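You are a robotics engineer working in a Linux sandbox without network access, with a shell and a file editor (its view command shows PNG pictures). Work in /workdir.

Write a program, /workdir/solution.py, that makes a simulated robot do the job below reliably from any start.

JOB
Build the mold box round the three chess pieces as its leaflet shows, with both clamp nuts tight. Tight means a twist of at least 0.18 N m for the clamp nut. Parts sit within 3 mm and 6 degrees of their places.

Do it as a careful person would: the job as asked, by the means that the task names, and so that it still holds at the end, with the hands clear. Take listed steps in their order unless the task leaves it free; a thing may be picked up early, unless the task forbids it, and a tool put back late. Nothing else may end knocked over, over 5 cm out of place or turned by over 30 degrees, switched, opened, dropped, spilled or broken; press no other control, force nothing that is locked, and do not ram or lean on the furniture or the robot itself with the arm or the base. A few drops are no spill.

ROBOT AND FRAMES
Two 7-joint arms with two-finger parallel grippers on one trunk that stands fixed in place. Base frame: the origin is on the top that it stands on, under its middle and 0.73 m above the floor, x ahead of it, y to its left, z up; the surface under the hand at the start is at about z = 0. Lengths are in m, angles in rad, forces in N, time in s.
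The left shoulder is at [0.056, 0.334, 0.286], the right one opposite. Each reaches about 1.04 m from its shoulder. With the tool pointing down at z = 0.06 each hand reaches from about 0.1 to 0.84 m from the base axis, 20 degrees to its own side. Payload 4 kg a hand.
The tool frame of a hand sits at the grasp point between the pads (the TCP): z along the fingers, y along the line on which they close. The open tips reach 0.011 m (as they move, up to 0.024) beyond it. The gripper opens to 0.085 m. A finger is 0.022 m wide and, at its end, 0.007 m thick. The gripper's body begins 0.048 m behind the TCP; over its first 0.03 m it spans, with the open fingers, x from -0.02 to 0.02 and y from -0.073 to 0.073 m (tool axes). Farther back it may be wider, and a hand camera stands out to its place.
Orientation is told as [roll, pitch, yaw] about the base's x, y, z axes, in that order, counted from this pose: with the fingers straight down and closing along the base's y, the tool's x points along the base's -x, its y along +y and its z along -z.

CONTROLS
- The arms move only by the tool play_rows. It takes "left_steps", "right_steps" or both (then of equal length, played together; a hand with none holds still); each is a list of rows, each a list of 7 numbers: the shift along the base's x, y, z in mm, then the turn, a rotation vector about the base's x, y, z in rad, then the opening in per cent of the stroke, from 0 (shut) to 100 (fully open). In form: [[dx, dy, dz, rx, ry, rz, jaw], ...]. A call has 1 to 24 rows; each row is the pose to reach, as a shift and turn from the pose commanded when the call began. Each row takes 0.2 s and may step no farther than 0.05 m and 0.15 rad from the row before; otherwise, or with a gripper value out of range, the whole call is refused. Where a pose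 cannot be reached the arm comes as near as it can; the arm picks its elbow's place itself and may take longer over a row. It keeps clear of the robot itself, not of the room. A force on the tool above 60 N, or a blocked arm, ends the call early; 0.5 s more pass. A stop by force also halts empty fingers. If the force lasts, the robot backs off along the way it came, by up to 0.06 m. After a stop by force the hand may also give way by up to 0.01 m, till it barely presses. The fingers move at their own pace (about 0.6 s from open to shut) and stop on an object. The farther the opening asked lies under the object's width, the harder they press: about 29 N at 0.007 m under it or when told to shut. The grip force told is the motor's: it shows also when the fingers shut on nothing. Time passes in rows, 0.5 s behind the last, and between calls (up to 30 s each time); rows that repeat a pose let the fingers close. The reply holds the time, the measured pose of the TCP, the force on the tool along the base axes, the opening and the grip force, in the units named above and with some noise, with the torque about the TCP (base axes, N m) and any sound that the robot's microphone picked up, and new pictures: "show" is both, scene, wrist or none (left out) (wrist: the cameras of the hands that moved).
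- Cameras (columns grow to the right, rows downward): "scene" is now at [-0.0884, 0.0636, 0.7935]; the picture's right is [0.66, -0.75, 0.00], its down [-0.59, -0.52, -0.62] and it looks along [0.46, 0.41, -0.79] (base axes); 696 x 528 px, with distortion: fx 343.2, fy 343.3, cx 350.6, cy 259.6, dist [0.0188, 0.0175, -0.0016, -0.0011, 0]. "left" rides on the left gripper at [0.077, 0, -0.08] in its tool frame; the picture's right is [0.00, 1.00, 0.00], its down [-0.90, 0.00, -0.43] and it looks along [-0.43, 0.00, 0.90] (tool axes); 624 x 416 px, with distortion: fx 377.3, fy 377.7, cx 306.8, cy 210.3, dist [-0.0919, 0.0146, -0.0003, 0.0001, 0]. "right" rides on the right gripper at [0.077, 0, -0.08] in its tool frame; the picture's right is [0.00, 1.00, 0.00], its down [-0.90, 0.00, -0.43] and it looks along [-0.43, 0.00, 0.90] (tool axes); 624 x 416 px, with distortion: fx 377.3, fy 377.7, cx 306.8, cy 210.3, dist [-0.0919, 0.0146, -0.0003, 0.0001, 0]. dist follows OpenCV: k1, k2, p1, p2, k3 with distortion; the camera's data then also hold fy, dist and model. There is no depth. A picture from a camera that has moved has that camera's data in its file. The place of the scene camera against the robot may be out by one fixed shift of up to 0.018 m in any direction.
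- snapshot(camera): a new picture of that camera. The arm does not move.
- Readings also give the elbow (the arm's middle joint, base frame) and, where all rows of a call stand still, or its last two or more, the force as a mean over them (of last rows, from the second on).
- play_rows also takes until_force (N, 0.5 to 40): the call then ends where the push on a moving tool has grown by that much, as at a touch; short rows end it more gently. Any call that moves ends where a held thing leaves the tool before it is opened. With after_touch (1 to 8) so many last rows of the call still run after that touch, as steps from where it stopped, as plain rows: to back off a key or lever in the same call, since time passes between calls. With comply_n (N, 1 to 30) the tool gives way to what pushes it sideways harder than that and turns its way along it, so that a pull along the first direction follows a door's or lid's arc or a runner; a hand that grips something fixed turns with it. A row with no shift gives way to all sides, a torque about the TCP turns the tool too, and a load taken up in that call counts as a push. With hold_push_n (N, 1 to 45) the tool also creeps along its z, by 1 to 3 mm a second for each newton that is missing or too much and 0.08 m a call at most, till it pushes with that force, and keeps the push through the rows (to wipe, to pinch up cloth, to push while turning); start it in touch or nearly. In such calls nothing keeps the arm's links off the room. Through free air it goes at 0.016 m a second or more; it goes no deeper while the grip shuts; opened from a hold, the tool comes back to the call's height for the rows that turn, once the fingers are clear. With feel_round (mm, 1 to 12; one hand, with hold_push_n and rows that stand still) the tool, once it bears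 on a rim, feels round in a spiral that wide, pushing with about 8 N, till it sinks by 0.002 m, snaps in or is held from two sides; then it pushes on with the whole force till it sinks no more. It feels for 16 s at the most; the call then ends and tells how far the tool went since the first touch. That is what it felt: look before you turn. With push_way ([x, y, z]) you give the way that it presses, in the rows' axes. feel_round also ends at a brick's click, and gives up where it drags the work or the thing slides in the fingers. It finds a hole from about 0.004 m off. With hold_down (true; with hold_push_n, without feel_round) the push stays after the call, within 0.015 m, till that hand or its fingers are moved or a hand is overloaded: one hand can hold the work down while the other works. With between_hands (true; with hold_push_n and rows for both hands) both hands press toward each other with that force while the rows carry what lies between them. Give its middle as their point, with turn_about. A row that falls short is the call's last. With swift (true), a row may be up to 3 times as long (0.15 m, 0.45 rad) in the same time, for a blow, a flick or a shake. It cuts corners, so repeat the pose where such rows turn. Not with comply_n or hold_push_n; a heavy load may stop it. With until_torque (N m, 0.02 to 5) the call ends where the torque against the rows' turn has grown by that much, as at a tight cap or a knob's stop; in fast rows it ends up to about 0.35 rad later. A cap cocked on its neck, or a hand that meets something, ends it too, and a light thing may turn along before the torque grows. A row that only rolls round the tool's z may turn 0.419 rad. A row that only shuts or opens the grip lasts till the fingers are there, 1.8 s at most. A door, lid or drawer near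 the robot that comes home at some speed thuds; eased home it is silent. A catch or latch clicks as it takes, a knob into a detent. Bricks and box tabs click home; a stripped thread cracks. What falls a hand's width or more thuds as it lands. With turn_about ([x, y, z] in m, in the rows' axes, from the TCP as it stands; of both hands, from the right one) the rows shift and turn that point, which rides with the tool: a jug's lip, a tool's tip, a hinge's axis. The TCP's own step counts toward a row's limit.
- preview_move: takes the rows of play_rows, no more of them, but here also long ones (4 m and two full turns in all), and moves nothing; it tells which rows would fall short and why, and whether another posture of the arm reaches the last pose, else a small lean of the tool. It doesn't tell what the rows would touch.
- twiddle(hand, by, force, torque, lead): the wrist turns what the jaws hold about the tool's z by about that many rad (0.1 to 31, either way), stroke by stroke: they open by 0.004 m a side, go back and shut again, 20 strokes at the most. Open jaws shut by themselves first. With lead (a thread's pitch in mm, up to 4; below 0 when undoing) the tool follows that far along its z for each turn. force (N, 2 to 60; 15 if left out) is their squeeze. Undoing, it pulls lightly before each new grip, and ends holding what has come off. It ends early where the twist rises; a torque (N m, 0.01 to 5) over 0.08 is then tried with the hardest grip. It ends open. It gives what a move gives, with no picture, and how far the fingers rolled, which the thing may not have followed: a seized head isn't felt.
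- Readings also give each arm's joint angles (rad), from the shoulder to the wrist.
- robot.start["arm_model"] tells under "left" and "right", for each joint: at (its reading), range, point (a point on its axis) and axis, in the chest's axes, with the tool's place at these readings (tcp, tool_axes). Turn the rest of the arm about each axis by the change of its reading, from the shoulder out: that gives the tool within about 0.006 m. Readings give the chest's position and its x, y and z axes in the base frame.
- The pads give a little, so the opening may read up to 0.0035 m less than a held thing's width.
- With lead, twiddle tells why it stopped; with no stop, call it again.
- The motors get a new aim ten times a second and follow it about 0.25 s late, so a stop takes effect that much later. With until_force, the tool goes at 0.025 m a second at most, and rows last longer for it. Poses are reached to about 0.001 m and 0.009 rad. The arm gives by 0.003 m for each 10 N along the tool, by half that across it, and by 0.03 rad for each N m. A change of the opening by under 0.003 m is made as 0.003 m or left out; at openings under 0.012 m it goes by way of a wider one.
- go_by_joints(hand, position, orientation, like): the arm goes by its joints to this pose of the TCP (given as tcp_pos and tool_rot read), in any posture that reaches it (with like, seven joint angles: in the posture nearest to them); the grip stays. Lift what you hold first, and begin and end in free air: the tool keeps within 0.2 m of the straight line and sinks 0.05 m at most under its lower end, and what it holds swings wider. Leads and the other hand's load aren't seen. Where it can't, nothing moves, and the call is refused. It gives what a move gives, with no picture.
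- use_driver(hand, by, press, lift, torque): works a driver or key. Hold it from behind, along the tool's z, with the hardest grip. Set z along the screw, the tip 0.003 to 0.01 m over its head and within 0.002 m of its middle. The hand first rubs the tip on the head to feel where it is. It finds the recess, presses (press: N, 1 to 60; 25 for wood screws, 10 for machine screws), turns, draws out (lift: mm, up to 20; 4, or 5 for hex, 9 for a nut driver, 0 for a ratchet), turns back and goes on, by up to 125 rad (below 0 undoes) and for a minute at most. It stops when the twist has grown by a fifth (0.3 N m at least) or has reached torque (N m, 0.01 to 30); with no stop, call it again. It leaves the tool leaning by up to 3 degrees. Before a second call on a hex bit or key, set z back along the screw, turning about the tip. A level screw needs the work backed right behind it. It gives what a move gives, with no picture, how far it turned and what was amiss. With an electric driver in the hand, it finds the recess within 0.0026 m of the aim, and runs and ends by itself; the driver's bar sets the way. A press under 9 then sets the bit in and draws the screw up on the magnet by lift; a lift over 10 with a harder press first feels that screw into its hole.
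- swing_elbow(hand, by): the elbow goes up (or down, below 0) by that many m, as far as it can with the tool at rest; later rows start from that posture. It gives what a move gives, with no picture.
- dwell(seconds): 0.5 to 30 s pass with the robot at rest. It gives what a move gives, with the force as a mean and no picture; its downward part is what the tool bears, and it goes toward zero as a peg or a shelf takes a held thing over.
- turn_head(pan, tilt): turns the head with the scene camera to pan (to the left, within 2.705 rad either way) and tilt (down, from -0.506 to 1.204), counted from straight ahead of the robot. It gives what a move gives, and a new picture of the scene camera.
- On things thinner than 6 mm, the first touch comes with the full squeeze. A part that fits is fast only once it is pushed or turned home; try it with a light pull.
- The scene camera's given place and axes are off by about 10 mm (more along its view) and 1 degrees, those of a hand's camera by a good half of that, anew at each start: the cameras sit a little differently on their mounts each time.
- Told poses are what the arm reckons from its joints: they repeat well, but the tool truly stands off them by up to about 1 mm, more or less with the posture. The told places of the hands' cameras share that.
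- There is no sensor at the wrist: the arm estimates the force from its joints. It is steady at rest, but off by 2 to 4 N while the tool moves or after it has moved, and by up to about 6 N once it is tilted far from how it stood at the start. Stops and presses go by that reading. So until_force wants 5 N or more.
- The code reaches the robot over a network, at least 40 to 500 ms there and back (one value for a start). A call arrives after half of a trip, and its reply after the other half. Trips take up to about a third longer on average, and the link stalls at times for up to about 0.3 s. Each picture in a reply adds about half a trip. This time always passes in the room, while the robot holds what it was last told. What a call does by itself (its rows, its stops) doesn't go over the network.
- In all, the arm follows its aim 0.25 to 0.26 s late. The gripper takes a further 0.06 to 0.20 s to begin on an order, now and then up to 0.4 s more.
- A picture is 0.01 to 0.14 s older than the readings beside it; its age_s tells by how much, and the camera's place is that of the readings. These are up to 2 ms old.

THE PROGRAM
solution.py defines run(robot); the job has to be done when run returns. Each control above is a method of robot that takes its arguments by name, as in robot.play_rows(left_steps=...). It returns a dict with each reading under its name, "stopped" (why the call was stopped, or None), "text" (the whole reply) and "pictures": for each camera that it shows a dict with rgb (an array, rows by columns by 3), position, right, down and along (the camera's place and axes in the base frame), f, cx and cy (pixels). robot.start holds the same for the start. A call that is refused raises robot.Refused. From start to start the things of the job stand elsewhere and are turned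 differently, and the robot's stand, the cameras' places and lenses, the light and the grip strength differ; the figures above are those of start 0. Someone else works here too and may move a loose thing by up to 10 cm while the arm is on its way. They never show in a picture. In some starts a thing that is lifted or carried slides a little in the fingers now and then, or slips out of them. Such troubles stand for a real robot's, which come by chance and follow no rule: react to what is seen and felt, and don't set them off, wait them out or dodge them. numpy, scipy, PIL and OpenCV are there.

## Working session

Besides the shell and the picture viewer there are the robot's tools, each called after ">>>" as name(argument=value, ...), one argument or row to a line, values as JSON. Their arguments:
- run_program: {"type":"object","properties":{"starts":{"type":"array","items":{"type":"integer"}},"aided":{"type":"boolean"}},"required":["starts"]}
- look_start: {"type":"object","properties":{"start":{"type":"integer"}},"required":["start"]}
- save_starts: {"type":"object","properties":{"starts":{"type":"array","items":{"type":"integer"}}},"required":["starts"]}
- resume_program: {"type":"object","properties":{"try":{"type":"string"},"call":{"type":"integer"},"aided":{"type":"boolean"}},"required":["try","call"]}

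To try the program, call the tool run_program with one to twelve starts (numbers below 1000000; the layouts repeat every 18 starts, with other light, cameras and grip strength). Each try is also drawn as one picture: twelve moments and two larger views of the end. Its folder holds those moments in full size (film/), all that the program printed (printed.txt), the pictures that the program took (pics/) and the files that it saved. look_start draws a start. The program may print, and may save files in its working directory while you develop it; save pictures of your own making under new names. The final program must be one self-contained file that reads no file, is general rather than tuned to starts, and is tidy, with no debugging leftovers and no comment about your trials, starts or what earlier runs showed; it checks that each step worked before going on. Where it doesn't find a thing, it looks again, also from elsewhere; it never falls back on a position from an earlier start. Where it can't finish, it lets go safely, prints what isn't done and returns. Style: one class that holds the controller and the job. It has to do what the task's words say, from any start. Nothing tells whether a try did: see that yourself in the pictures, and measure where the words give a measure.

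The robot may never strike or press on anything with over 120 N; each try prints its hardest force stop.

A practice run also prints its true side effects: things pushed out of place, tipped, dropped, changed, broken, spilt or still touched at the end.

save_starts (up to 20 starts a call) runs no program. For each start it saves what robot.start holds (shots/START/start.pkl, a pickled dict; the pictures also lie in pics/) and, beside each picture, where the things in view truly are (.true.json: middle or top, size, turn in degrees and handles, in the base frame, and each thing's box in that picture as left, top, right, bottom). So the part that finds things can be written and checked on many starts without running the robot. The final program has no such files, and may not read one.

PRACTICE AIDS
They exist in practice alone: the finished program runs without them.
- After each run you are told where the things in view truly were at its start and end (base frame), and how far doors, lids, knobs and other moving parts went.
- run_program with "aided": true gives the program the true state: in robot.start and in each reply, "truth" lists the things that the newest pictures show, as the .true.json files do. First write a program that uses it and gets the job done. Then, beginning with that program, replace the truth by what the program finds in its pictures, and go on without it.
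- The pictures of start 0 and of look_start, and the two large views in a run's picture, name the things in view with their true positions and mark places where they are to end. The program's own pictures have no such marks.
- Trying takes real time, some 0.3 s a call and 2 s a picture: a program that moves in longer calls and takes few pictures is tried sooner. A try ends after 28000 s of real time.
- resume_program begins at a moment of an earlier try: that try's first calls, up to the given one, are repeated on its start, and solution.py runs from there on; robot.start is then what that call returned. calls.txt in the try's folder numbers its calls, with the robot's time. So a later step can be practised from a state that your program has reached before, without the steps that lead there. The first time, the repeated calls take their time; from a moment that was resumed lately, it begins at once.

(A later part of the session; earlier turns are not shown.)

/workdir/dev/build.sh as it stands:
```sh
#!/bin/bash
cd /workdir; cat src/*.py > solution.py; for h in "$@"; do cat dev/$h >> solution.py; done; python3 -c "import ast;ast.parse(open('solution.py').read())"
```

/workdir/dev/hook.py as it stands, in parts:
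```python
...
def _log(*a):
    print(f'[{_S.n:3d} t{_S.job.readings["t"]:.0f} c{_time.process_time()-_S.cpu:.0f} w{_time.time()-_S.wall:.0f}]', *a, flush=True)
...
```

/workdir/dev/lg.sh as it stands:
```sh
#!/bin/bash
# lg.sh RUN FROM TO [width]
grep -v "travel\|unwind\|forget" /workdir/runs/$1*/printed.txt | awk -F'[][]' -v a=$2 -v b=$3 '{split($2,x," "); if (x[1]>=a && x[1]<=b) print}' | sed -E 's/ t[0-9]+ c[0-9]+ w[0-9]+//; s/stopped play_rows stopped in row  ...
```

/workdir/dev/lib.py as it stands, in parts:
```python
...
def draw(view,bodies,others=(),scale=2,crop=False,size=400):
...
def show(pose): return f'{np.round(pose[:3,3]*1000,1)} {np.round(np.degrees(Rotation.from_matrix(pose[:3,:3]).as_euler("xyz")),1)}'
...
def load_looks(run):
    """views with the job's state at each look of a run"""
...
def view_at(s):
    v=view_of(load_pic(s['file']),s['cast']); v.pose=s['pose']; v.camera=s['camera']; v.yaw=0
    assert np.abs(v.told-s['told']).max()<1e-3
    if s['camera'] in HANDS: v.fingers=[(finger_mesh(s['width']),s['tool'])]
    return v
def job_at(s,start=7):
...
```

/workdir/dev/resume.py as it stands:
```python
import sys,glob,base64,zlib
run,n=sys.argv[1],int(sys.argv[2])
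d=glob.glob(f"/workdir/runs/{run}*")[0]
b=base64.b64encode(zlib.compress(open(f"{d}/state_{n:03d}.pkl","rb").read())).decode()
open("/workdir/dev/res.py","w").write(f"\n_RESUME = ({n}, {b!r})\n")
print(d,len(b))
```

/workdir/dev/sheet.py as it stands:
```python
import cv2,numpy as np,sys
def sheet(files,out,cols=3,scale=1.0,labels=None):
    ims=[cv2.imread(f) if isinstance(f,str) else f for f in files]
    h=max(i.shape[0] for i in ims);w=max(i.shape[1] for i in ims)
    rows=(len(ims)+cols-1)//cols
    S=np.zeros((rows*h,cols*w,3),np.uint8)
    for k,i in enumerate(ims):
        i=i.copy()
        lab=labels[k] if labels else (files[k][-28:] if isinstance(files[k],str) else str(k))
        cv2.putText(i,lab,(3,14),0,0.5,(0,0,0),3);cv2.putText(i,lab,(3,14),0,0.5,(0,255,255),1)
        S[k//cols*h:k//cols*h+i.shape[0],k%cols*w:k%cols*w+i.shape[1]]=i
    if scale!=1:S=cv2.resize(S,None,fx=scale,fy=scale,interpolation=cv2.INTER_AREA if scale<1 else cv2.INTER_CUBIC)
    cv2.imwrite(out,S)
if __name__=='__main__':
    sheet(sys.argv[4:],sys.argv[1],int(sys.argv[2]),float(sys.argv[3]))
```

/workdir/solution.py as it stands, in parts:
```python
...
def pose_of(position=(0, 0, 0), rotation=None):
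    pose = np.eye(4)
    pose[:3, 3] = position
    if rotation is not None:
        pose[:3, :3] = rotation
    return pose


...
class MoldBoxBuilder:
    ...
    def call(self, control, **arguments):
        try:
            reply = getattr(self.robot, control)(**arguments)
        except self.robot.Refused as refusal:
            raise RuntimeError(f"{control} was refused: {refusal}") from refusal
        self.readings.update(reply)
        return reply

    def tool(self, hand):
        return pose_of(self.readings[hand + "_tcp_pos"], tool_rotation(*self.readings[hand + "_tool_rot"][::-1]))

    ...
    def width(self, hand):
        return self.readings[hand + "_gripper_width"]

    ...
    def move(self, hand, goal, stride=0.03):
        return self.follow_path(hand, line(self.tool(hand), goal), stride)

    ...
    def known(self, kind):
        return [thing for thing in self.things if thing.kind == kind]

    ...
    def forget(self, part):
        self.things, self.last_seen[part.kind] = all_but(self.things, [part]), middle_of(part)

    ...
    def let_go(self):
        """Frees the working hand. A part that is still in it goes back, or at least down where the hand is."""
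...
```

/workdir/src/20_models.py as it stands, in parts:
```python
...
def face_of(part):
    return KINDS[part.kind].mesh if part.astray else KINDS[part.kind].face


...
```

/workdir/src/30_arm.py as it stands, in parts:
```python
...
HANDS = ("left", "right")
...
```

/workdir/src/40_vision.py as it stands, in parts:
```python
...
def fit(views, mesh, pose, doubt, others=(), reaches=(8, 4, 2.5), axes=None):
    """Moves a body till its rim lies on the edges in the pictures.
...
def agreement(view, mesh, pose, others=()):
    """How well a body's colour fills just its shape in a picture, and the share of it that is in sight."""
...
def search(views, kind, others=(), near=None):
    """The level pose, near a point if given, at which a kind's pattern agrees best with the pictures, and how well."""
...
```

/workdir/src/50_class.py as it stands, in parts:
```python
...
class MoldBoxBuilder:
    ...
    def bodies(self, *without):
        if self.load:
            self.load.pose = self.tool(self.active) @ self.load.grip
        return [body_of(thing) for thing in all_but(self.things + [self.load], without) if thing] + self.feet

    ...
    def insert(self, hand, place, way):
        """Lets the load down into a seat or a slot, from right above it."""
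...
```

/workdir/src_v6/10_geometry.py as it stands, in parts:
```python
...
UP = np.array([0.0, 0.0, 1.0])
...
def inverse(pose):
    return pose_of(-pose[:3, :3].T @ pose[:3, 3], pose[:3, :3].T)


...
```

```bash
cd /workdir; ls runs/035_start130 runs/035_start130/pics runs/035_start130/film; cat runs/035_start130/calls.txt | tail -8; ls runs/034_start130/pics | wc -l; python3 - <<'EOF'
import sys; sys.path.insert(0,'/workdir/dev')
from lib import *
L=load_looks('034_start130')
for s in L:
    if 448<=s['n']<=470: print(s['n'],s['file'],show(s['tool']) if s['camera'] in HANDS else '')
EOF
```

```text
runs/035_start130:
calls.txt
film
film.png
pics
printed.txt
solution.py

runs/035_start130/film:
00_0s.png
01_48s.png
02_89s.png
03_143s.png
04_206s.png
05_295s.png
06_367s.png
07_503s.png
08_700s.png
09_875s.png
10_1024s.png
11_1148s.png

runs/035_start130/pics:
512_left.json
512_left.png
449 1137.9 s play_rows
450 1138.2 s snapshot
451 1142.7 s play_rows
452 1142.9 s snapshot
453 1144.4 s play_rows
454 1146.7 s play_rows
455 1147.6 s play_rows
456 1147.9 s snapshot
416
450 /workdir/runs/034_start130/pics/503_left.png [325.1 816.8 172.3] [-179.6   40.3  -89.5]
452 /workdir/runs/034_start130/pics/505_left.png [326.  816.8  88.1] [179.8  40.5 -89.9]
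459 /workdir/runs/034_start130/pics/512_left.png [296.6 616.5 201.1] [-179.8  -17.7  -58.8]
461 /workdir/runs/034_start130/pics/514_left.png [276.2 812.1 280.3] [179.5 -17.3   8.6]
463 /workdir/runs/034_start130/pics/516_left.png [331.4 807.3 155.4] [-179.8   17.1  -81.6]
467 /workdir/runs/034_start130/pics/520_left.png [295.6 846.4 155.5] [-179.9   16.9  166.3]
470 /workdir/runs/034_start130/pics/523_left.png [358.5 844.1 155.4] [-179.9   17.     9.1]
```

```bash
cd /workdir; python3 - <<'EOF'
import cv2,numpy as np
a=[cv2.imread(p) for p in ('runs/034_start130/pics/505_left.png','runs/035_start130/pics/512_left.png','runs/034_start130/pics/516_left.png','runs/034_start130/pics/520_left.png')]
cv2.imwrite('v/s130.png',np.vstack([np.hstack(a[:2]),np.hstack(a[2:])]))
EOF
```

```text
(no output)
```

View /workdir/v/s130.png

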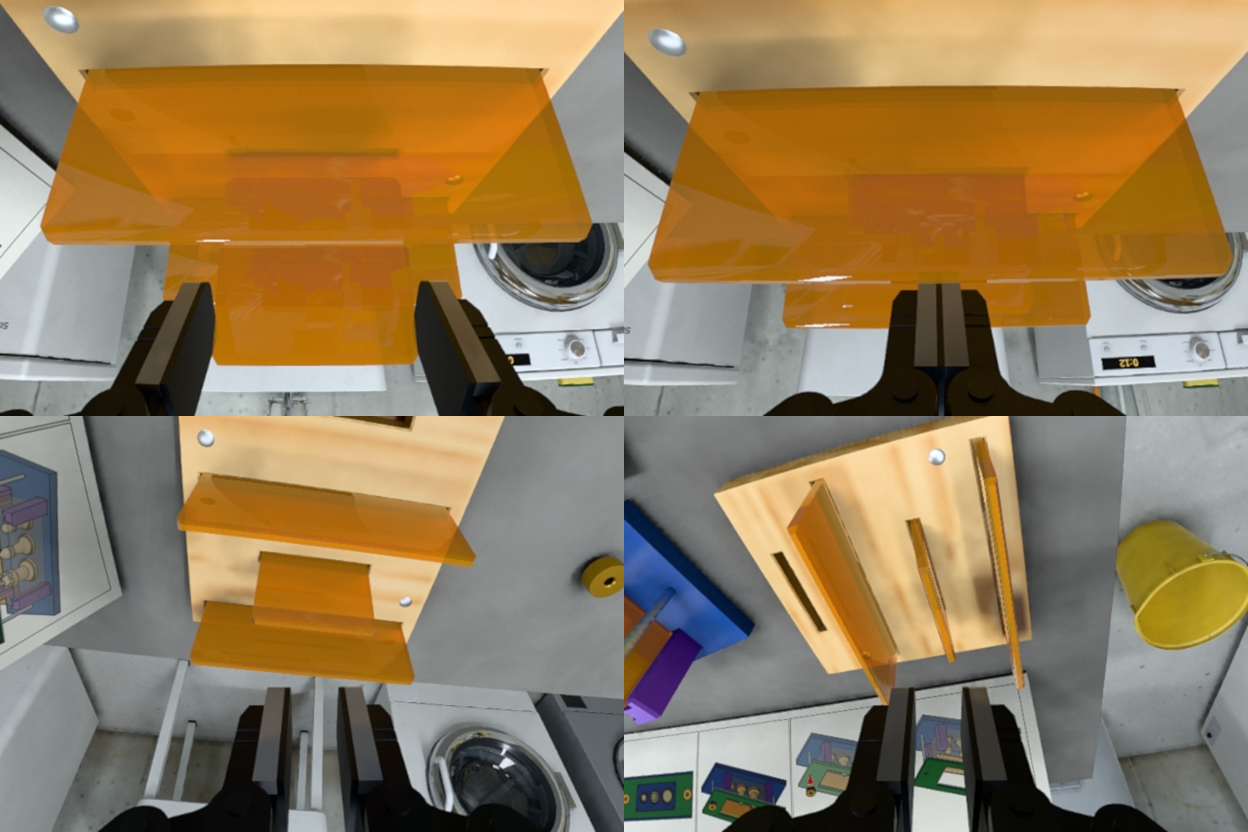

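```bash
cd /workdir; python3 dev/resume.py 034_start130 438; cat >> dev/res.py <<'EOF'
_RESUME = (454, _RESUME[1])
def _after_resume(J):
    J.forget([t for t in J.known("short wall") if t.astray][0]); J.upset = True; J.active = "left"; J.jaws["left"] = 0
    _log("resumed", J.readings["text"][-300:], J.readings["left_ft_force"], J.width("left"))
    J.move("left", J.tool("left") @ pose_of((0, 0, -0.02)), 0.005); _log("back", J.readings["text"][-200:], J.readings["left_ft_force"])
    J.let_go(); _log("let go", J.readings["text"][-200:]); J.call("snapshot", camera="left"); J.run = lambda: None
EOF
dev/build.sh hook.py res.py; python3 -c "exec(open('solution.py').read())"
```

```text
/workdir/runs/034_start130 350004
```

>>> resume_program(
  try="034_start130",
  call=454,
  aided=true,
)

```text
start 130: the program ran to its end; ended at 1150 s after 3 calls; force stops 2, the hardest at 77 N; side effects: none; picture: runs/036_start130/film.png
truly, at the start (base frame, m): mold base middle [0.322, 0.574, 0.049], turned -78.0 degrees; resin rook middle [0.274, 0.333, 0.025], turned -89.0 degrees; resin bishop middle [0.42, 0.373, 0.028], turned -156.0 degrees; resin pawn middle [0.413, 0.275, 0.022], turned -173.0 degrees; corner post middle [0.129, 0.435, 0.035], turned 177.0 degrees; corner post middle [0.188, 0.348, 0.035], turned 1.0 degrees; corner post middle [0.349, 0.331, 0.035], turned 101.0 degrees; corner post middle [0.357, 0.399, 0.035], turned 46.0 degrees; long wall middle [0.325, 0.875, 0.035], turned 0.0 degrees; long wall middle [0.325, 0.795, 0.035], turned 0.0 degrees; short wall middle [0.325, 0.835, 0.035], turned 0.0 degrees; short wall middle [0.325, 0.755, 0.035], turned 0.0 degrees; top frame middle [0.18, 0.58, 0.016], turned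 -90.0 degrees; clamp nut middle [0.138, 0.822, 0.007], turned -147.0 degrees; clamp nut middle [0.091, 0.598, 0.007], turned 137.0 degrees; small thumb nut middle [0.271, -0.052, 0.084], turned -90.0 degrees
truly, at the end (base frame, m): mold base middle [0.322, 0.574, 0.049], turned -78.0 degrees; resin rook middle [0.348, 0.335, 0.016], turned -78.0 degrees; resin bishop middle [0.224, 0.672, 0.03], turned 73.0 degrees; resin pawn middle [0.33, 0.535, 0.033], turned -145.0 degrees; corner post middle [0.301, 0.5, 0.043], turned 12.0 degrees; corner post middle [0.385, 0.333, 0.035], turned 0.0 degrees; corner post middle [0.318, 0.38, 0.01], turned -73.0 degrees; long wall middle [0.325, 0.875, 0.035], turned 0.0 degrees; long wall middle [0.325, 0.795, 0.035], turned 0.0 degrees; short wall middle [0.325, 0.838, 0.035], turned 0.0 degrees; short wall middle [0.179, 0.771, 0.003], turned 64.0 degrees; top frame middle [0.18, 0.58, 0.016], turned -90.0 degrees; clamp nut middle [0.138, 0.822, 0.007], turned -147.0 degrees; clamp nut middle [0.091, 0.598, 0.007], turned 137.0 degrees; leaflet middle [0.545, 0.676, 0.133], turned -89.0 degrees; brown flat box inner wall middle [0.063, -0.65, 0.002], turned to -0.0 degrees (shut 90.0, open 0.0)
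truly, parts that move: brown flat box inner wall turns from 90 (shut) to 0 (open) degrees: -0 at the start, -0 to -0 on the way, -0 at the end
wall 20:13:20 /workdir/runs/036_start130
[454 t1147 c0 w1]   forget short wall [0.155 0.783 0.003]
[454 t1147 c0 w1] resumed  0.2859]
chest axes: [[1.0, 0.0, 0.0], [0.0, 1.0, 0.0], [0.0, 0.0, 1.0]]
head pan, tilt: [1.051, 1.002]
stops so far: 1, the hardest at 77 N
stopped in row 7 (left hand): the force on the tool passed its limit at 77 N (the readings are from after the stop); the commanded pose is now the measured one [0.3, -1.7, 0.4] 0.0
[455 t1147 c0 w2]    stopped play_rows stopped in row 1 (left hand): the force on the tool passed its limit at 60 N (the readings are from after the stop); the commanded pose is now the measured one [0.3257, 0.8187, 0.0791] [-0.2, -1.3, -0.4] 0.0
[455 t1148 c0 w2] back 02]
stops so far: 2, the hardest at 77 N
stopped in row 1 (left hand): the force on the tool passed its limit at 60 N (the readings are from after the stop); the commanded pose is now the measured one [-0.2, -1.3, -0.4]
[456 t1150 c0 w4] let go l's z of: [2.094, -6.283]
chest position: [-0.0001, -0.0001, 0.2859]
chest axes: [[1.0, 0.0, 0.0], [0.0, 1.0, 0.0], [0.0, 0.0, 1.0]]
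head pan, tilt: [1.051, 1.002]
stops so far: 2, the hardest at 77 N
[457 t1150 c0 w5] end
end
```

```bash
cd /workdir; dev/lg.sh 034_start130 515 530 200; echo; dev/lg.sh 034_start130 635 670 200; echo; dev/lg.sh 034_start125 300 316 200
```

```text
[515] track rack True [325. 815. 0.] [0. 0. 0.1] 
[515] measure long wall True [325.1 795. 4. ] [0. 0. 0.1] err [ 0.1 -0. 0. ] yaw 0 tilt 0
[515] approached long wall [0.325 0.795] 1.05 left lean 0/0 w5 -> base [0.357 0.582 0.016] tilt 0
[518] shows long wall True [0. 0. 0.] err [ 0.1 -0. 0. ] yaw 0 tilt 0
[521] picked long wall width 0.0047 grip [-0.4 0.4 60. ] [179.6 -0.1 0.1]
[524] track base True [322.4 573.8 0. ] [ 0. 0. -77.9] err [ 0.4 -0.2 -0.5] yaw 0 tilt 0
[524] grip [ 0.2 0.6 61.1] [179.6 -0.3 -0.3] 0.62 265 0.9 w 0.0047 err [-0.3 -1. -1.2] yaw 0 tilt 0
[526] track base True [322.6 573.5 0. ] [ 0. 0. -77.9] err [ 0.6 -0.5 -0.5] yaw 0 tilt 0
[526] TROUBLE RuntimeError('the long wall has shifted in the fingers')
[529] SOUND None 1.002] | heard: thud | stops so far: 1, the hardest at 187 N | stopped in row 5 (left hand): the held thing left the tool; the commanded pose is now the measured one
[529] stopped play_rows stopped in row 5 (left hand): the held thing left the tool; the commanded pose is now the measured one [0.4216, 0.3618, 0.1552] [-0.8, 0.2, 0.7] 0.0

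[639] SETTLE long wall [324.1 795. 2.9] [-0.4 0.3 0.3] err [0.1 0. 0. ] yaw -180 tilt 0
[639] examined ['long wall'] [0.325 0.795 0.035]
[639] plan long wall [0.324 0.795] 1.09 left lean 0/0 w5 -> base [0.357 0.582 0.016] tilt 0
[639] plan_step long wall [0.324 0.795] 1.09 left lean 0/0 w5 -> base [0.357 0.582 0.016] tilt 0
[641] track rack True [324.7 815.4 0. ] [0. 0. 0.1] 
[641] measure long wall True [323.5 795.4 4. ] [0. 0. 0.1] err [-0.5 0.4 0. ] yaw -180 tilt 0
[641] approached long wall [0.323 0.795] 1.05 left lean 0/0 w5 -> base [0.357 0.582 0.016] tilt 0
[644] shows long wall True [0. 0. 0.] err [-0.5 0.4 0. ] yaw -180 tilt 0
[647] picked long wall width 0.0047 grip [-0.2 0.1 60.3] [179.9 -0.1 -0.4]
[650] track base True [322.4 573.9 0. ] [ 0. 0. -77.9] err [ 0.4 -0.1 -0.5] yaw 0 tilt 0
[650] grip [ 0.9 0.8 61.3] [-180. -0.1 -0.5] 0.73 269 0.67 w 0.0047 err [-0.5 -0.1 -1.3] yaw -179 tilt 0
[652] track base True [322.6 573.8 0. ] [ 0. 0. -77.9] err [ 0.6 -0.2 -0.5] yaw 0 tilt 0
[652] TROUBLE RuntimeError('the long wall has shifted in the fingers')
[657] delivered long wall table [422.5 361.8 -19.9] [-0.1 0.1 12. ]
[661] track base True [322.1 574.1 0. ] [ 0. 0. -77.9] err [ 0.1 0.1 -0.5] yaw 0 tilt 0
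[661] inspected
[669] SETTLE long wall [423. 363.9 62. ] [-180. -0. -168.3] astray err [-0.1 0.9 0. ] yaw 1 tilt 0
[669] examined ['long wall'] [0.423 0.362 0.011]
[669] plan long wall [0.423 0.364] 5.62 left lean 0/0 w5 -> base [0.357 0.582 0.016] tilt 0
[669] plan_step long wall [0.423 0.364] 5.62 left lean 0/0 w5 -> base [0.357 0.582 0.016] tilt 0

[304] SETTLE short wall [ 381.8 -144.5 62. ] [179.6 -0. 95.6] astray err [0. 0.6 0. ] yaw -179 tilt 0
[304] examined ['short wall'] [ 0.381 -0.144 0.011]
[304] plan short wall [ 0.382 -0.144] 3.88 left lean 0/0 w5 -> rack [0.375 0.385 0.004] tilt 0
[304] plan_step short wall [ 0.382 -0.144] 3.88 left lean 0/0 w5 -> rack [0.375 0.385 0.004] tilt 0
[306] shows short wall True [-0.1 -0.7 0. ] err [-0.1 -0.1 0. ] yaw 180 tilt 0
[306] measure short wall True [ 381.7 -145.1 62. ] [179.7 -0.1 95. ] err [-0.1 -0.1 0. ] yaw 180 tilt 0
[306] approached short wall [ 0.382 -0.145] 3.83 left lean 0/0 w5 -> rack [0.375 0.385 0.004] tilt 0
[309] shows short wall True [-0.4 -0.2 0. ] err [-0.6 -0.3 0. ] yaw -180 tilt 0
[312] picked short wall width 0.0049 grip [-0.4 -0.2 -0.8] [ -0.3 0.1 179.9]
[314] track rack True [375.1 364.7 0. ] [0. 0. 0.1] 
[314] grip [-0.6 1.1 -0.7] [ -0.2 0.2 179.9] 0.81 123 0.41 w 0.0049 err [ 0.3 -0.7 -0.7] yaw -180 tilt 0
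[314] GIVE UP short wall
[314] TROUBLE RuntimeError('the short wall has shifted in the fingers')
```

```bash
cd /workdir; dev/lg.sh 034_start126 255 420 170 | grep -v "track\|shows\|filled"; echo; grep -B12 "a post is not in its seat" runs/034_start121/printed.txt | grep -v travel | cut -c1-170
```

```text
[257] SETTLE short wall [455.1 146.7 4.4] [-91.8 0.1 -62.3] astray err [-0.5 -0.9 -0.5] yaw -0 tilt 90
[257] examined ['short wall'] [0.455 0.146 0.01 ]
[257] plan short wall [0.455 0.147] 10.25 left lean 0/0 w61 -> table [0.448 0.174 0.002] tilt 90
[257] plan_step short wall [0.455 0.147] 10.25 left lean 0/0 w61 -> table [0.448 0.174 0.002] tilt 90
[260] measure short wall True [453.4 147.4 2.6] [-90.1 0. -62.1] err [-2.2 -0. -0.4] yaw -0 tilt 90
[260] approached short wall [0.453 0.147] 10.13 left lean 0/0 w61 -> table [0.448 0.174 0.002] tilt 90
[266] picked short wall width 0.0607 grip [-0. -0.5 16.2] [ 90. 0.1 -89.8]
[270] delivered short wall table [448.3 173.8 2.5] [90. 0. 0.]
[279] SETTLE short wall [447.1 174.6 3. ] [90. 1. -0.8] astray err [-1.3 -0.4 -0.5] yaw 0 tilt 90
[279] examined ['short wall'] [0.448 0.143 0.003]
[279] plan short wall [0.447 0.175] 7.49 left lean 50/40 w61 -> rack [0.375 0.683 0.004] tilt 0
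[279] plan_step short wall [0.447 0.175] 7.49 left lean 50/40 w61 -> rack [0.375 0.683 0.004] tilt 0
[282] measure short wall True [448.4 175.1 2.5] [90. 0. -0.5] err [ 0.1 0.1 -0.5] yaw 1 tilt 90
[282] approached short wall [0.448 0.175] 7.42 left lean 50/40 w61 -> rack [0.375 0.683 0.004] tilt 0
[288] picked short wall width 0.0607 grip [25.4 0.1 58.3] [-140.1 -0.1 89.9]
[291] grip [25.7 0.5 59.1] [-140.2 -0.4 89.6] 0.93 284 0.41 w 0.0607 err [ 1.4 0.2 -1. ] yaw -0 tilt 180
[293] grip [26.3 0. 58.3] [-140.1 -0.4 89.6] 0.9 119 0.32 w 0.0607 err [ 0.6 0.5 -0.6] yaw 0 tilt 180
[295] inserted short wall rack [-0.6, 1.5, 0.7]
[296] delivered short wall rack [376.4 684.2 4. ] [ 0. 0. -0.2]
[304] SETTLE short wall [374.2 682. 0.2] [-7.7 0. 0.1] astray err [-1.8 -1.8 -4. ] yaw 0 tilt 173
[304] examined ['short wall'] [0.376 0.684 0.035]
[304] plan short wall [0.374 0.682] 7.33 left lean 8/0 w5 -> base [0.366 0.504 0.016] tilt 0
[304] plan_step short wall [0.374 0.682] 7.33 left lean 8/0 w5 -> base [0.366 0.504 0.016] tilt 0
[306] measure short wall True [374. 681.3 0.2] [-7.7 0. -0. ] err [-2. -2.5 -4. ] yaw -0 tilt 173
[306] approached short wall [0.374 0.681] 7.19 left lean 8/0 w5 -> base [0.366 0.504 0.016] tilt 0
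[312] picked short wall width 0.0048 grip [-0.6 0.8 72.5] [179.9 -0.1 0.4]
[314] grip [-0.6 0.8 72.5] [179.9 -0.1 0.4] 0.71 228 0.84 w 0.0048 err [-6.2 -2.5 -3.6] yaw 1 tilt 180
[316] grip [-1.2 1.5 72.5] [-179.7 -0.1 0.3] 0.68 183 0.83 w 0.0048 err [-5.8 -2. -4.6] yaw -0 tilt 179
[318] TOUCH row 6 [0.3684, 0.5059, 0.1455] [-1.2, 0.5, 1.9] 0.0048
[319] feel nt since the first touch: [0.0009, 0.0014, -0.0001] | chest position: [-0.0001, 0.0001, 0.2859] | chest axes: [[1.0, 0.0, 0.0001], [0.0, 1.0, 0.0001], [-0.0001
[320] TOUCH row 3 [0.369, 0.5078, 0.1448] [-1.7, -0.1, 0.8] 0.0048
[322] grip [-1.2 1.5 72.5] [-179.7 -0.1 0.3] 0.77 160 0.66 w 0.0048 err [-5.1 -1.8 -4.1] yaw -0 tilt 179
[324] grip [ 0.6 1.2 71.2] [-180. -0. 0.3] 0.87 151 0.4 w 0.0048 err [-4.6 -2. -3.5] yaw -0 tilt 179
[326] TOUCH row 6 [0.3671, 0.5056, 0.145] [-2.7, 0.9, 2.2] 0.0048
[327] feel since the first touch: [-0.0027, -0.0003, -0.0001] | chest position: [-0.0001, 0.0001, 0.2859] | chest axes: [[1.0, 0.0, 0.0001], [0.0, 1.0, 0.0001], [-0.0001,
[328] TOUCH row 3 [0.3638, 0.5062, 0.1443] [0.1, 0.3, 0.5] 0.0048
[330] grip [ 0.6 1.2 71.2] [-180. -0. 0.3] 0.71 172 0.83 w 0.0048 err [-5.8 -2.1 -3.9] yaw -0 tilt 179
[332] grip [ 0. 1.2 71.5] [-179.9 -0. 0.3] 0.85 164 0.48 w 0.0048 err [-5. -1.7 -3.3] yaw -0 tilt 178
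[334] TOUCH row 6 [0.3672, 0.5056, 0.1442] [-0.3, -0.7, 0.0] 0.0048
[335] feel since the first touch: [-0.0014, -0.0008, -0.0003] | chest position: [-0.0001, 0.0001, 0.2859] | chest axes: [[1.0, 0.0, 0.0001], [0.0, 1.0, 0.0001], [-0.0001,
[336] TOUCH row 3 [0.3663, 0.5063, 0.1438] [-0.2, 0.3, 0.6] 0.0048
[337] TROUBLE RuntimeError('the short wall did not go into its place')
[341] delivered short wall table [371.2 681.2 0.2] [-7.6 0. -0. ]
[346] inspected
[354] SETTLE short wall [373.5 681.1 0.8] [-6.8 1.2 -1.4] astray err [-1.8 -3.2 -3.5] yaw -1 tilt 173
[354] examined ['short wall'] [0.371 0.685 0.031]
[354] plan short wall [0.374 0.681] 7.07 left lean 7/0 w5 -> base [0.366 0.504 0.016] tilt 0
[354] plan_step short wall [0.374 0.681] 7.07 left lean 7/0 w5 -> base [0.366 0.504 0.016] tilt 0
[356] measure short wall True [373.9 682.2 0.8] [-6.8 1.2 -0.1] err [-1.4 -2.1 -3.5] yaw -0 tilt 173
[356] approached short wall [0.374 0.682] 7.13 left lean 7/0 w5 -> base [0.366 0.504 0.016] tilt 0
[362] picked short wall width 0.0048 grip [-0.2 0.8 72.9] [179.9 -0.2 0.4]
[364] grip [-0.2 0.8 72.9] [179.9 -0.2 0.4] 0.71 164 0.69 w 0.0048 err [-4.3 -2. -3.3] yaw -0 tilt 179
[366] grip [-0.2 0.8 72.9] [179.9 -0.2 0.4] 0.54 232 0.98 w 0.0048 err [-4. -2.4 -3.4] yaw 0 tilt 179
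[368] TOUCH row 6 [0.3679, 0.5048, 0.146] [-0.4, -1.3, -0.2] 0.0048
[369] feel went since the first touch: [0.002, 0.0003, 0.0001] | chest position: [-0.0001, 0.0001, 0.2859] | chest axes: [[1.0, 0.0, 0.0001], [0.0, 1.0, 0.0001], [-0.0001
[370] TOUCH row 3 [0.3698, 0.5046, 0.1463] [-1.7, 0.4, 1.0] 0.0048
[372] grip [-0.2 0.8 72.9] [179.9 -0.2 0.4] 0.83 151 0.53 w 0.0048 err [-3.9 -1.8 -3.5] yaw -0 tilt 178
[374] grip [-1.2 1.3 73.1] [-179.9 -0.3 0.4] 0.72 160 0.67 w 0.0048 err [-5.9 -2.2 -3.6] yaw 0 tilt 179
[376] TOUCH row 6 [0.3678, 0.5054, 0.1456] [-2.0, 0.8, -0.2] 0.0048
[377] feel since the first touch: [-0.0024, -0.0004, -0.0002] | chest position: [-0.0001, 0.0001, 0.2859] | chest axes: [[1.0, 0.0, 0.0001], [0.0, 1.0, 0.0001], [-0.0001,
[378] TOUCH row 3 [0.3663, 0.5054, 0.1453] [-1.8, -0.1, 1.1] 0.0048
[380] grip [-1.2 1.3 73.1] [-179.9 -0.3 0.4] 0.61 236 0.85 w 0.0048 err [-4. -2.4 -3.5] yaw 1 tilt 178
[382] grip [ 1.3 1.2 71.6] [-179.9 -0.1 0.3] 0.9 156 0.39 w 0.0048 err [-2.9 -1.9 -2.2] yaw 0 tilt 178
[384] TOUCH row 5 [0.3657, 0.5049, 0.1459] [-1.4, -1.1, 0.2] 0.0048
[385] feel ent since the first touch: [0.0014, 0.0021, 0.0002] | chest position: [-0.0001, 0.0001, 0.2859] | chest axes: [[1.0, 0.0, 0.0001], [0.0, 1.0, 0.0001], [-0.0001
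[386] TOUCH row 3 [0.3676, 0.5073, 0.1454] [-1.2, 0.5, 0.6] 0.0048
[387] TROUBLE RuntimeError('the short wall did not go into its place')
[391] delivered short wall table [371.6 682.2 0.8] [-6.8 1.2 -0.2]
[396] inspected
[404] SETTLE short wall [374.3 688. 62.1] [173.5 0.6 -1.5] astray err [-2.1 -3.5 -3.7] yaw -1 tilt 173
[404] examined ['short wall'] [0.372 0.686 0.032]
[404] plan short wall [0.374 0.688] 7.02 left lean 6/0 w5 -> base [0.367 0.504 0.016] tilt 0
[404] plan_step short wall [0.374 0.688] 7.02 left lean 6/0 w5 -> base [0.367 0.504 0.016] tilt 0
[406] measure short wall True [374.4 689.4 62.1] [173.6 0.6 -0. ] err [-1.9 -2.1 -3.7] yaw -0 tilt 173
[406] approached short wall [0.374 0.689] 7.09 left lean 6/0 w5 -> base [0.367 0.504 0.016] tilt 0
[412] picked short wall width 0.0048 grip [-0.4 0.2 11.1] [-0.1 -0.1 -0. ]
[414] grip [ 2.8 1.8 11.1] [-0. -0.1 -0.7] 0.9 200 0.47 w 0.0048 err [-0.8 -1.9 -3.5] yaw 1 tilt 179
[416] grip [ 2.6 1.5 11. ] [ 0.1 -0.1 -0.1] 0.76 182 0.61 w 0.0048 err [-0.8 -2.3 -3.2] yaw 0 tilt 179
[418] inserted short wall base [-2.3, -0.3, -0.1]
[419] delivered short wall base [366.8 504.3 16. ] [ 0. 0. -2.1]

[516 t1373 c213 w1318]   sits post [-0.068 -0.036] False
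[518 t1377 c213 w1325]   track base True [316.6 357.2   0. ] [  0.    0.  -82.5] err [ 0.6  0.2 -0.5] yaw 1 tilt 0
[518 t1377 c213 w1325]   sits post [-0.068 -0.036] False
[518 t1377 c213 w1325]   sits post [0.068 0.036] None
[522 t1389 c213 w1336]   track base True [316.4 357.5   0. ] [  0.    0.  -82.4] err [ 0.4  0.5 -0.5] yaw 1 tilt 0
[522 t1389 c214 w1336]   sits post [-0.068 -0.036] False
[524 t1402 c214 w1347] unwind left [-1.57 -0.1   0.04  1.59  0.01  1.65  0.01]
[528 t1416 c215 w1361]   track base True [316.4 357.6   0. ] [  0.    0.  -82.3] err [ 0.4  0.6 -0.5] yaw 1 tilt 0
[528 t1416 c215 w1361]   sits post [-0.068 -0.036] False
a post is not in its seat
```

```bash
cd /workdir; cat > dev/t60.py <<'EOF'
from lib import *
L=load_looks('034_start130'); ims=[]
for s in L:
    if s['n'] in (524,526,650,652):
        J=job_at(s,130); v=view_at(s); part=J.load; tool=s['tool']
        r=fit([v],face_of(part),tool@part.taken,np.array([1.5,0.8,0.4,2,3,2])/1000,J.bodies(part),axes=tool)
        print(s['n'],r.support,r.count,r.miss,r.firmness,show(inverse(tool)@r.pose))
        ims.append(draw(v,[(face_of(part),r.pose)],J.bodies(part),scale=1.4))
cv2.imwrite('/workdir/v/s130b.png',np.vstack([np.hstack(ims[:2]),np.hstack(ims[2:])]))
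EOF
cd dev; python3 t60.py
```

```text
524 0.6203007518796992 266 0.8993098068032725 0.5509317484889075 [ 0.2  0.6 61.1] [179.6  -0.3  -0.3]
526 0.2454212454212454 273 1.4789031428881891 0.2077244322497938 [ 0.4  0.3 60.8] [179.6  -0.2   0.2]
650 0.7286245353159851 269 0.6673338342479409 0.7132320269319947 [ 0.9  0.8 61.3] [-180.    -0.1   -0.5]
652 0.286231884057971 276 1.5552144453334524 0.23970597200107271 [ 1.1  0.5 61.2] [179.9  -0.2  -0.4]
```

View /workdir/v/s130b.png

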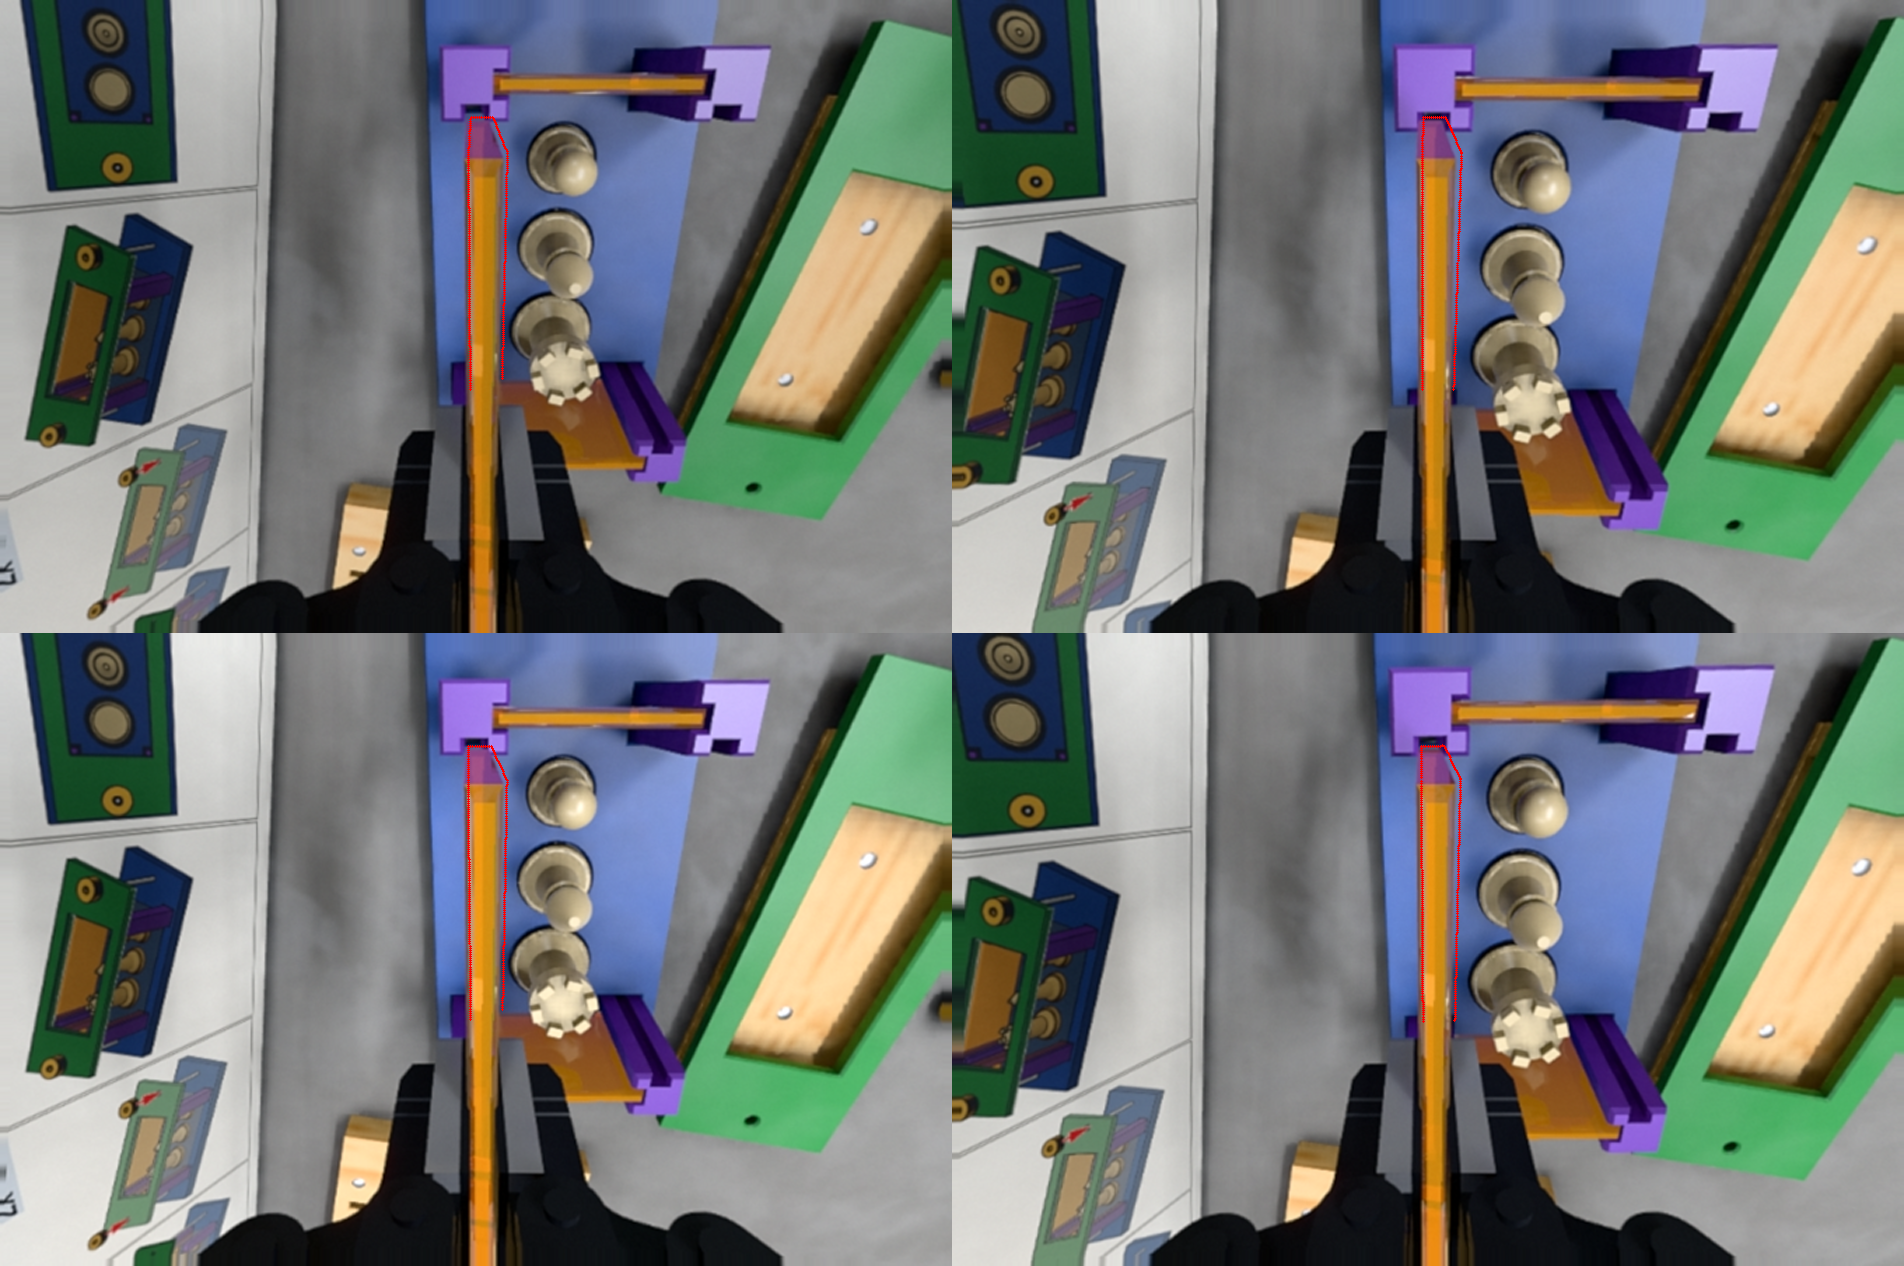

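```bash
cd /workdir; cat > dev/t61.py <<'EOF'
import glob,re,collections,numpy as np
D=collections.defaultdict(list)
for f in sorted(glob.glob('/workdir/runs/029*/printed.txt')+glob.glob('/workdir/runs/03[0-4]*/printed.txt')):
    kind=None; L=open(f).read().split('\n'); k=0
    for i,l in enumerate(L):
        m=re.search(r'picked (.*) width (\S+)',l)
        if m: kind=m[1]+(' edges' if 'wall' in m[1] and float(m[2])>0.02 else ''); k=0
        m=re.search(r'^\[ *(\d+).*  grip \[.*?\] \[.*?\] (\S+) (\d+) (\S+) w',l)
        if m: D[kind,k%2 if kind not in ('rook','bishop','pawn') else 0].append((float(m[2]),int(m[3]),f.split('/')[-2][:3]+f.split('start')[1].split('/')[0].join('_:')+m[1])); k+=1
        if 'has shifted' in l and 'TROUBLE' in l and not any('GIVE UP' in x for x in L[i-3:i]): print('natural',f.split('/')[-2],l[:100])
for k,v in sorted(D.items(),key=str):
    s=np.array([x[0] for x in v if x[1]>=60]); print(k,len(v),np.percentile(s,[1,5,25,50]).round(2) if len(s) else '',[x for x in sorted(v) if x[1]>=60][:5])
EOF
python3 dev/t61.py
```

```text
natural 030_start106 [258 t620 c103 w732] TROUBLE RuntimeError('the short wall has shifted in the fingers')
natural 034_start125 [283 t757 c86 w689] TROUBLE RuntimeError('the short wall has shifted in the fingers')
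natural 034_start130 [526 t1302 c141 w1214] TROUBLE RuntimeError('the long wall has shifted in the fingers')
natural 034_start130 [652 t1601 c161 w1464] TROUBLE RuntimeError('the long wall has shifted in the fingers')
('bishop', 0) 98 [0.61 0.67 0.81 0.9 ] [(0.57, 134, '030_90:87'), (0.61, 131, '031_111:83'), (0.64, 109, '029_75:126'), (0.64, 115, '031_109:230'), (0.66, 116, '029_76:129')]
('frame', 0) 41 [0.85 0.88 0.91 0.94] [(0.85, 157, '031_118:291'), (0.86, 185, '034_125:455'), (0.88, 265, '029_72:428'), (0.88, 283, '034_126:502'), (0.89, 211, '031_114:275')]
('frame', 1) 39 [0.85 0.87 0.91 0.94] [(0.84, 160, '031_118:293'), (0.86, 256, '033_131:665'), (0.87, 149, '031_110:303'), (0.87, 212, '031_108:338'), (0.88, 317, '034_126:504')]
('long wall edges', 0) 11 [0.54 0.54 0.72 0.87] [(0.54, 429, '034_130:576'), (0.54, 572, '030_104:361'), (0.68, 377, '033_123:360'), (0.76, 409, '030_93:335'), (0.84, 680, '030_104:355')]
('long wall edges', 1) 11 [0.38 0.44 0.65 0.82] [(0.36, 383, '033_123:362'), (0.52, 248, '034_130:578'), (0.55, 528, '030_104:363'), (0.75, 292, '030_96:317'), (0.79, 523, '030_93:337')]
('long wall', 0) 102 [0.48 0.65 0.85 0.93] [(0.09, 295, '029_85:344'), (0.48, 200, '033_122:334'), (0.54, 250, '029_82:298'), (0.55, 235, '033_124:390'), (0.62, 265, '034_130:524')]
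('long wall', 1) 93 [0.39 0.65 0.83 0.95] [(0.1, 248, '029_85:346'), (0.41, 302, '033_122:336'), (0.53, 272, '033_131:616'), (0.58, 266, '029_78:255'), (0.64, 272, '033_131:593')]
('nut', 0) 40 [0.8  0.87 0.94 0.96] [(0.79, 130, '031_113:290'), (0.81, 154, '029_83:340'), (0.87, 141, '031_119:309'), (0.88, 137, '029_75:368'), (0.89, 135, '031_113:312')]
('nut', 1) 40 [0.82 0.86 0.94 0.97] [(0.8, 148, '029_83:342'), (0.85, 135, '031_113:314'), (0.86, 148, '031_119:286'), (0.9, 128, '029_73:437'), (0.9, 145, '029_82:366')]
('pawn', 0) 92 [0.76 0.8  0.9  0.96] [(0.75, 108, '029_81:150'), (0.76, 99, '029_75:152'), (0.78, 125, '031_117:154'), (0.8, 86, '030_103:147'), (0.8, 104, '030_104:167')]
('post', 0) 208 [0.78 0.87 0.97 1.  ] [(0.76, 135, '034_95:176'), (0.78, 170, '030_95:351'), (0.78, 172, '034_95:193'), (0.8, 132, '030_95:334'), (0.82, 147, '030_105:720')]
('post', 1) 199 [0.77 0.83 0.94 0.97] [(0.73, 152, '031_116:187'), (0.75, 152, '033_131:371'), (0.77, 142, '031_119:118'), (0.78, 120, '030_105:513'), (0.78, 151, '029_83:124')]
('rook', 0) 115 [0.7  0.78 0.88 0.93] [(0.7, 93, '029_75:108'), (0.7, 120, '030_105:77'), (0.71, 137, '031_115:70'), (0.75, 121, '031_117:106'), (0.76, 156, '031_109:123')]
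('short wall edges', 0) 17 [0.57 0.64 0.87 0.9 ] [(0.55, 253, '033_128:297'), (0.66, 247, '034_128:300'), (0.71, 292, '033_126:257'), (0.82, 244, '034_128:306'), (0.87, 248, '034_121:460')]
('short wall edges', 1) 17 [0.7  0.74 0.88 0.91] [(0.69, 98, '033_127:389'), (0.75, 99, '033_127:395'), (0.84, 152, '033_120:280'), (0.86, 184, '033_131:443'), (0.88, 123, '033_126:259')]
('short wall', 0) 113 [0.61 0.67 0.76 0.82] [(0.59, 150, '033_128:340'), (0.61, 236, '034_126:380'), (0.65, 128, '029_73:295'), (0.66, 137, '029_76:398'), (0.66, 137, '029_84:243')]
('short wall', 1) 93 [0.53 0.62 0.72 0.79] [(0.45, 137, '034_125:370'), (0.54, 232, '034_126:366'), (0.57, 139, '029_84:225'), (0.61, 144, '033_122:229'), (0.62, 140, '031_118:231')]
```

```bash
cd /workdir; dev/lg.sh 030_start106 250 258 170;  dev/lg.sh 034_start125 276 283 170; dev/lg.sh 029_start85 338 360 170; cat > dev/t60.py <<'EOF'
from lib import *
ims=[]
for run,ns in (('030_start106',(258,)),('034_start125',(283,)),('029_start85',(344,)),('033_start122',(336,))):
  for s in load_looks(run):
    if s['n'] in ns:
        J=job_at(s,int(run.split('start')[1])); v=view_at(s); part=J.load; tool=s['tool']
        r=fit([v],face_of(part),tool@getattr(part,'taken',part.grip),np.array([1.5,0.8,0.4,2,3,2])/1000,J.bodies(part),axes=tool)
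        print(s['n'],r.support,r.count,r.miss,r.firmness,show(inverse(tool)@r.pose),agreement(v,face_of(part),r.pose,J.bodies(part)))
        ims.append(draw(v,[(face_of(part),r.pose)],J.bodies(part),scale=1.1))
cv2.imwrite('/workdir/v/s130b.png',np.vstack([np.hstack(ims[:2]),np.hstack(ims[2:])]))
EOF
cd dev; python3 t60.py
```

```text
[252] shows short wall True [ 0.1 -0.5 -0. ] err [-2. -6.3 -5.3] yaw 157 tilt 57
[255] picked short wall width 0.0048 grip [ 33.9 -10. 59.6] [-177.7 40.4 3.1]
[258] track base True [360. 462.3 0. ] [ 0. 0. -87.5] err [-1. 0.3 -0.5] yaw 1 tilt 0
[258] TROUBLE RuntimeError('the short wall has shifted in the fingers')
[278] shows short wall True [0. 0. 0.] err [ 0.1 -0. 0. ] yaw 0 tilt 0
[281] picked short wall width 0.0049 grip [ 0. 0.5 72.4] [179.7 -0.1 -0.2]
[283] track base True [386.9 95.2 0. ] [ 0. 0. -84.6] err [-0.1 0.2 -0.5] yaw 0 tilt 0
[283] TROUBLE RuntimeError('the short wall has shifted in the fingers')
[340] track base False [315.6 357.2 0. ] [ 0. 0. -82.7] err [ 1.6 0.2 -0.5] yaw -1 tilt 0
[342] track base True [315.3 357.2 0. ] [ 0. 0. -82.6] err [ 1.3 0.2 -0.5] yaw -1 tilt 0
[344] track base False [315.3 357.2 0. ] [ 0. 0. -82.6] err [ 1.3 0.2 -0.5] yaw -1 tilt 0
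[344] grip [22.7 0.1 54.3] [180. 30.1 -0.2] 0.09 295 1.82 w 0.0048 err [-8.3 -3.9 23.3] yaw 5 tilt 19
[346] track base True [314.7 356.5 0. ] [ 0. 0. -82.8] err [ 0.7 -0.5 -0.5] yaw -1 tilt 0
[346] grip [22.7 0.1 54.3] [180. 30.1 -0.2] 0.1 248 1.8 w 0.0048 err [-6.7 -4.5 23.4] yaw 5 tilt 19
[348] TOUCH row 16 [0.2805, 0.345, 0.0993] [0.0, 1.0, 1.6] 0.0048
[349] feel went since the first touch: [-0.0005, -0.0024, 0.0011] | chest position: [-0.0, 0.0001, 0.2857] | chest axes: [[1.0, 0.0, 0.0001], [0.0, 1.0, 0.0001], [-0.0001
[350] TOUCH row 2 [0.2798, 0.342, 0.1006] [-0.9, 1.1, 1.6] 0.0036
[352] track base False [314.7 356.5 0. ] [ 0. 0. -82.8] err [ 0.7 -0.5 -0.5] yaw -1 tilt 0
[353] SOUND None [0.0, 0.0, 1.0]] | head pan, tilt: [0.853, 1.0] | heard: thud | stopped in row 5 (left hand): the held thing left the tool; the commanded pose is now the
[353] stopped play_rows stopped in row 5 (left hand): the held thing left the tool; the commanded pose is now the measured one [0.2927, 0.3595, 0.2013] [-0.1, -0.9, 1.5] 
[353] TROUBLE RuntimeError('the long wall slipped out of the fingers')
[356] track base False [314.7 356.5 0. ] [ 0. 0. -82.8] err [ 0.7 -0.5 -0.5] yaw -1 tilt 0
[356] find_base left [261.2 556. -3.9] [ 3.2 -0.2 -65.9] 0.12 91 1.74
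[356] track base False [314.7 356.5 0. ] [ 0. 0. -82.8] err [ 0.7 -0.5 -0.5] yaw -1 tilt 0
[360] track base False [314.7 356.5 0. ] [ 0. 0. -82.8] err [ 0.7 -0.5 -0.5] yaw -1 tilt 0
[360] find_base left [316.2 359.3 -11.6] [ -0.8 3. -82.1] 0.37 286 1.3
[360] track base False [314.7 356.5 0. ] [ 0. 0. -82.8] err [ 0.7 -0.5 -0.5] yaw -1 tilt 0
258 0.1 200 1.8470387958596837 0.07353469219019262 [ 30.3 -12.7  59.6] [-177.6   40.3    3.1] (np.float64(0.005366726296958855), np.float64(0.8269230769230769))
283 0.24285714285714285 140 1.6240834836542737 0.14051499886180197 [ 0.5  0.3 72.4] [179.7  -0.1  -0.2] (np.float64(0.5502183406113537), np.float64(0.6745213549337261))
344 0.09491525423728814 295 1.8157039246888305 0.06848403764983699 [21.8  0.4 54.3] [180.   30.1  -0.2] (np.float64(0.3486590038314176), np.float64(0.9835820895522388))
336 0.4105960264900662 302 1.266506423503487 0.015831667644488123 [-10.3   0.3   0.7] [  -0.   -29.9 -179.7] (np.float64(0.6093247588424437), np.float64(0.9720853858784894))
```

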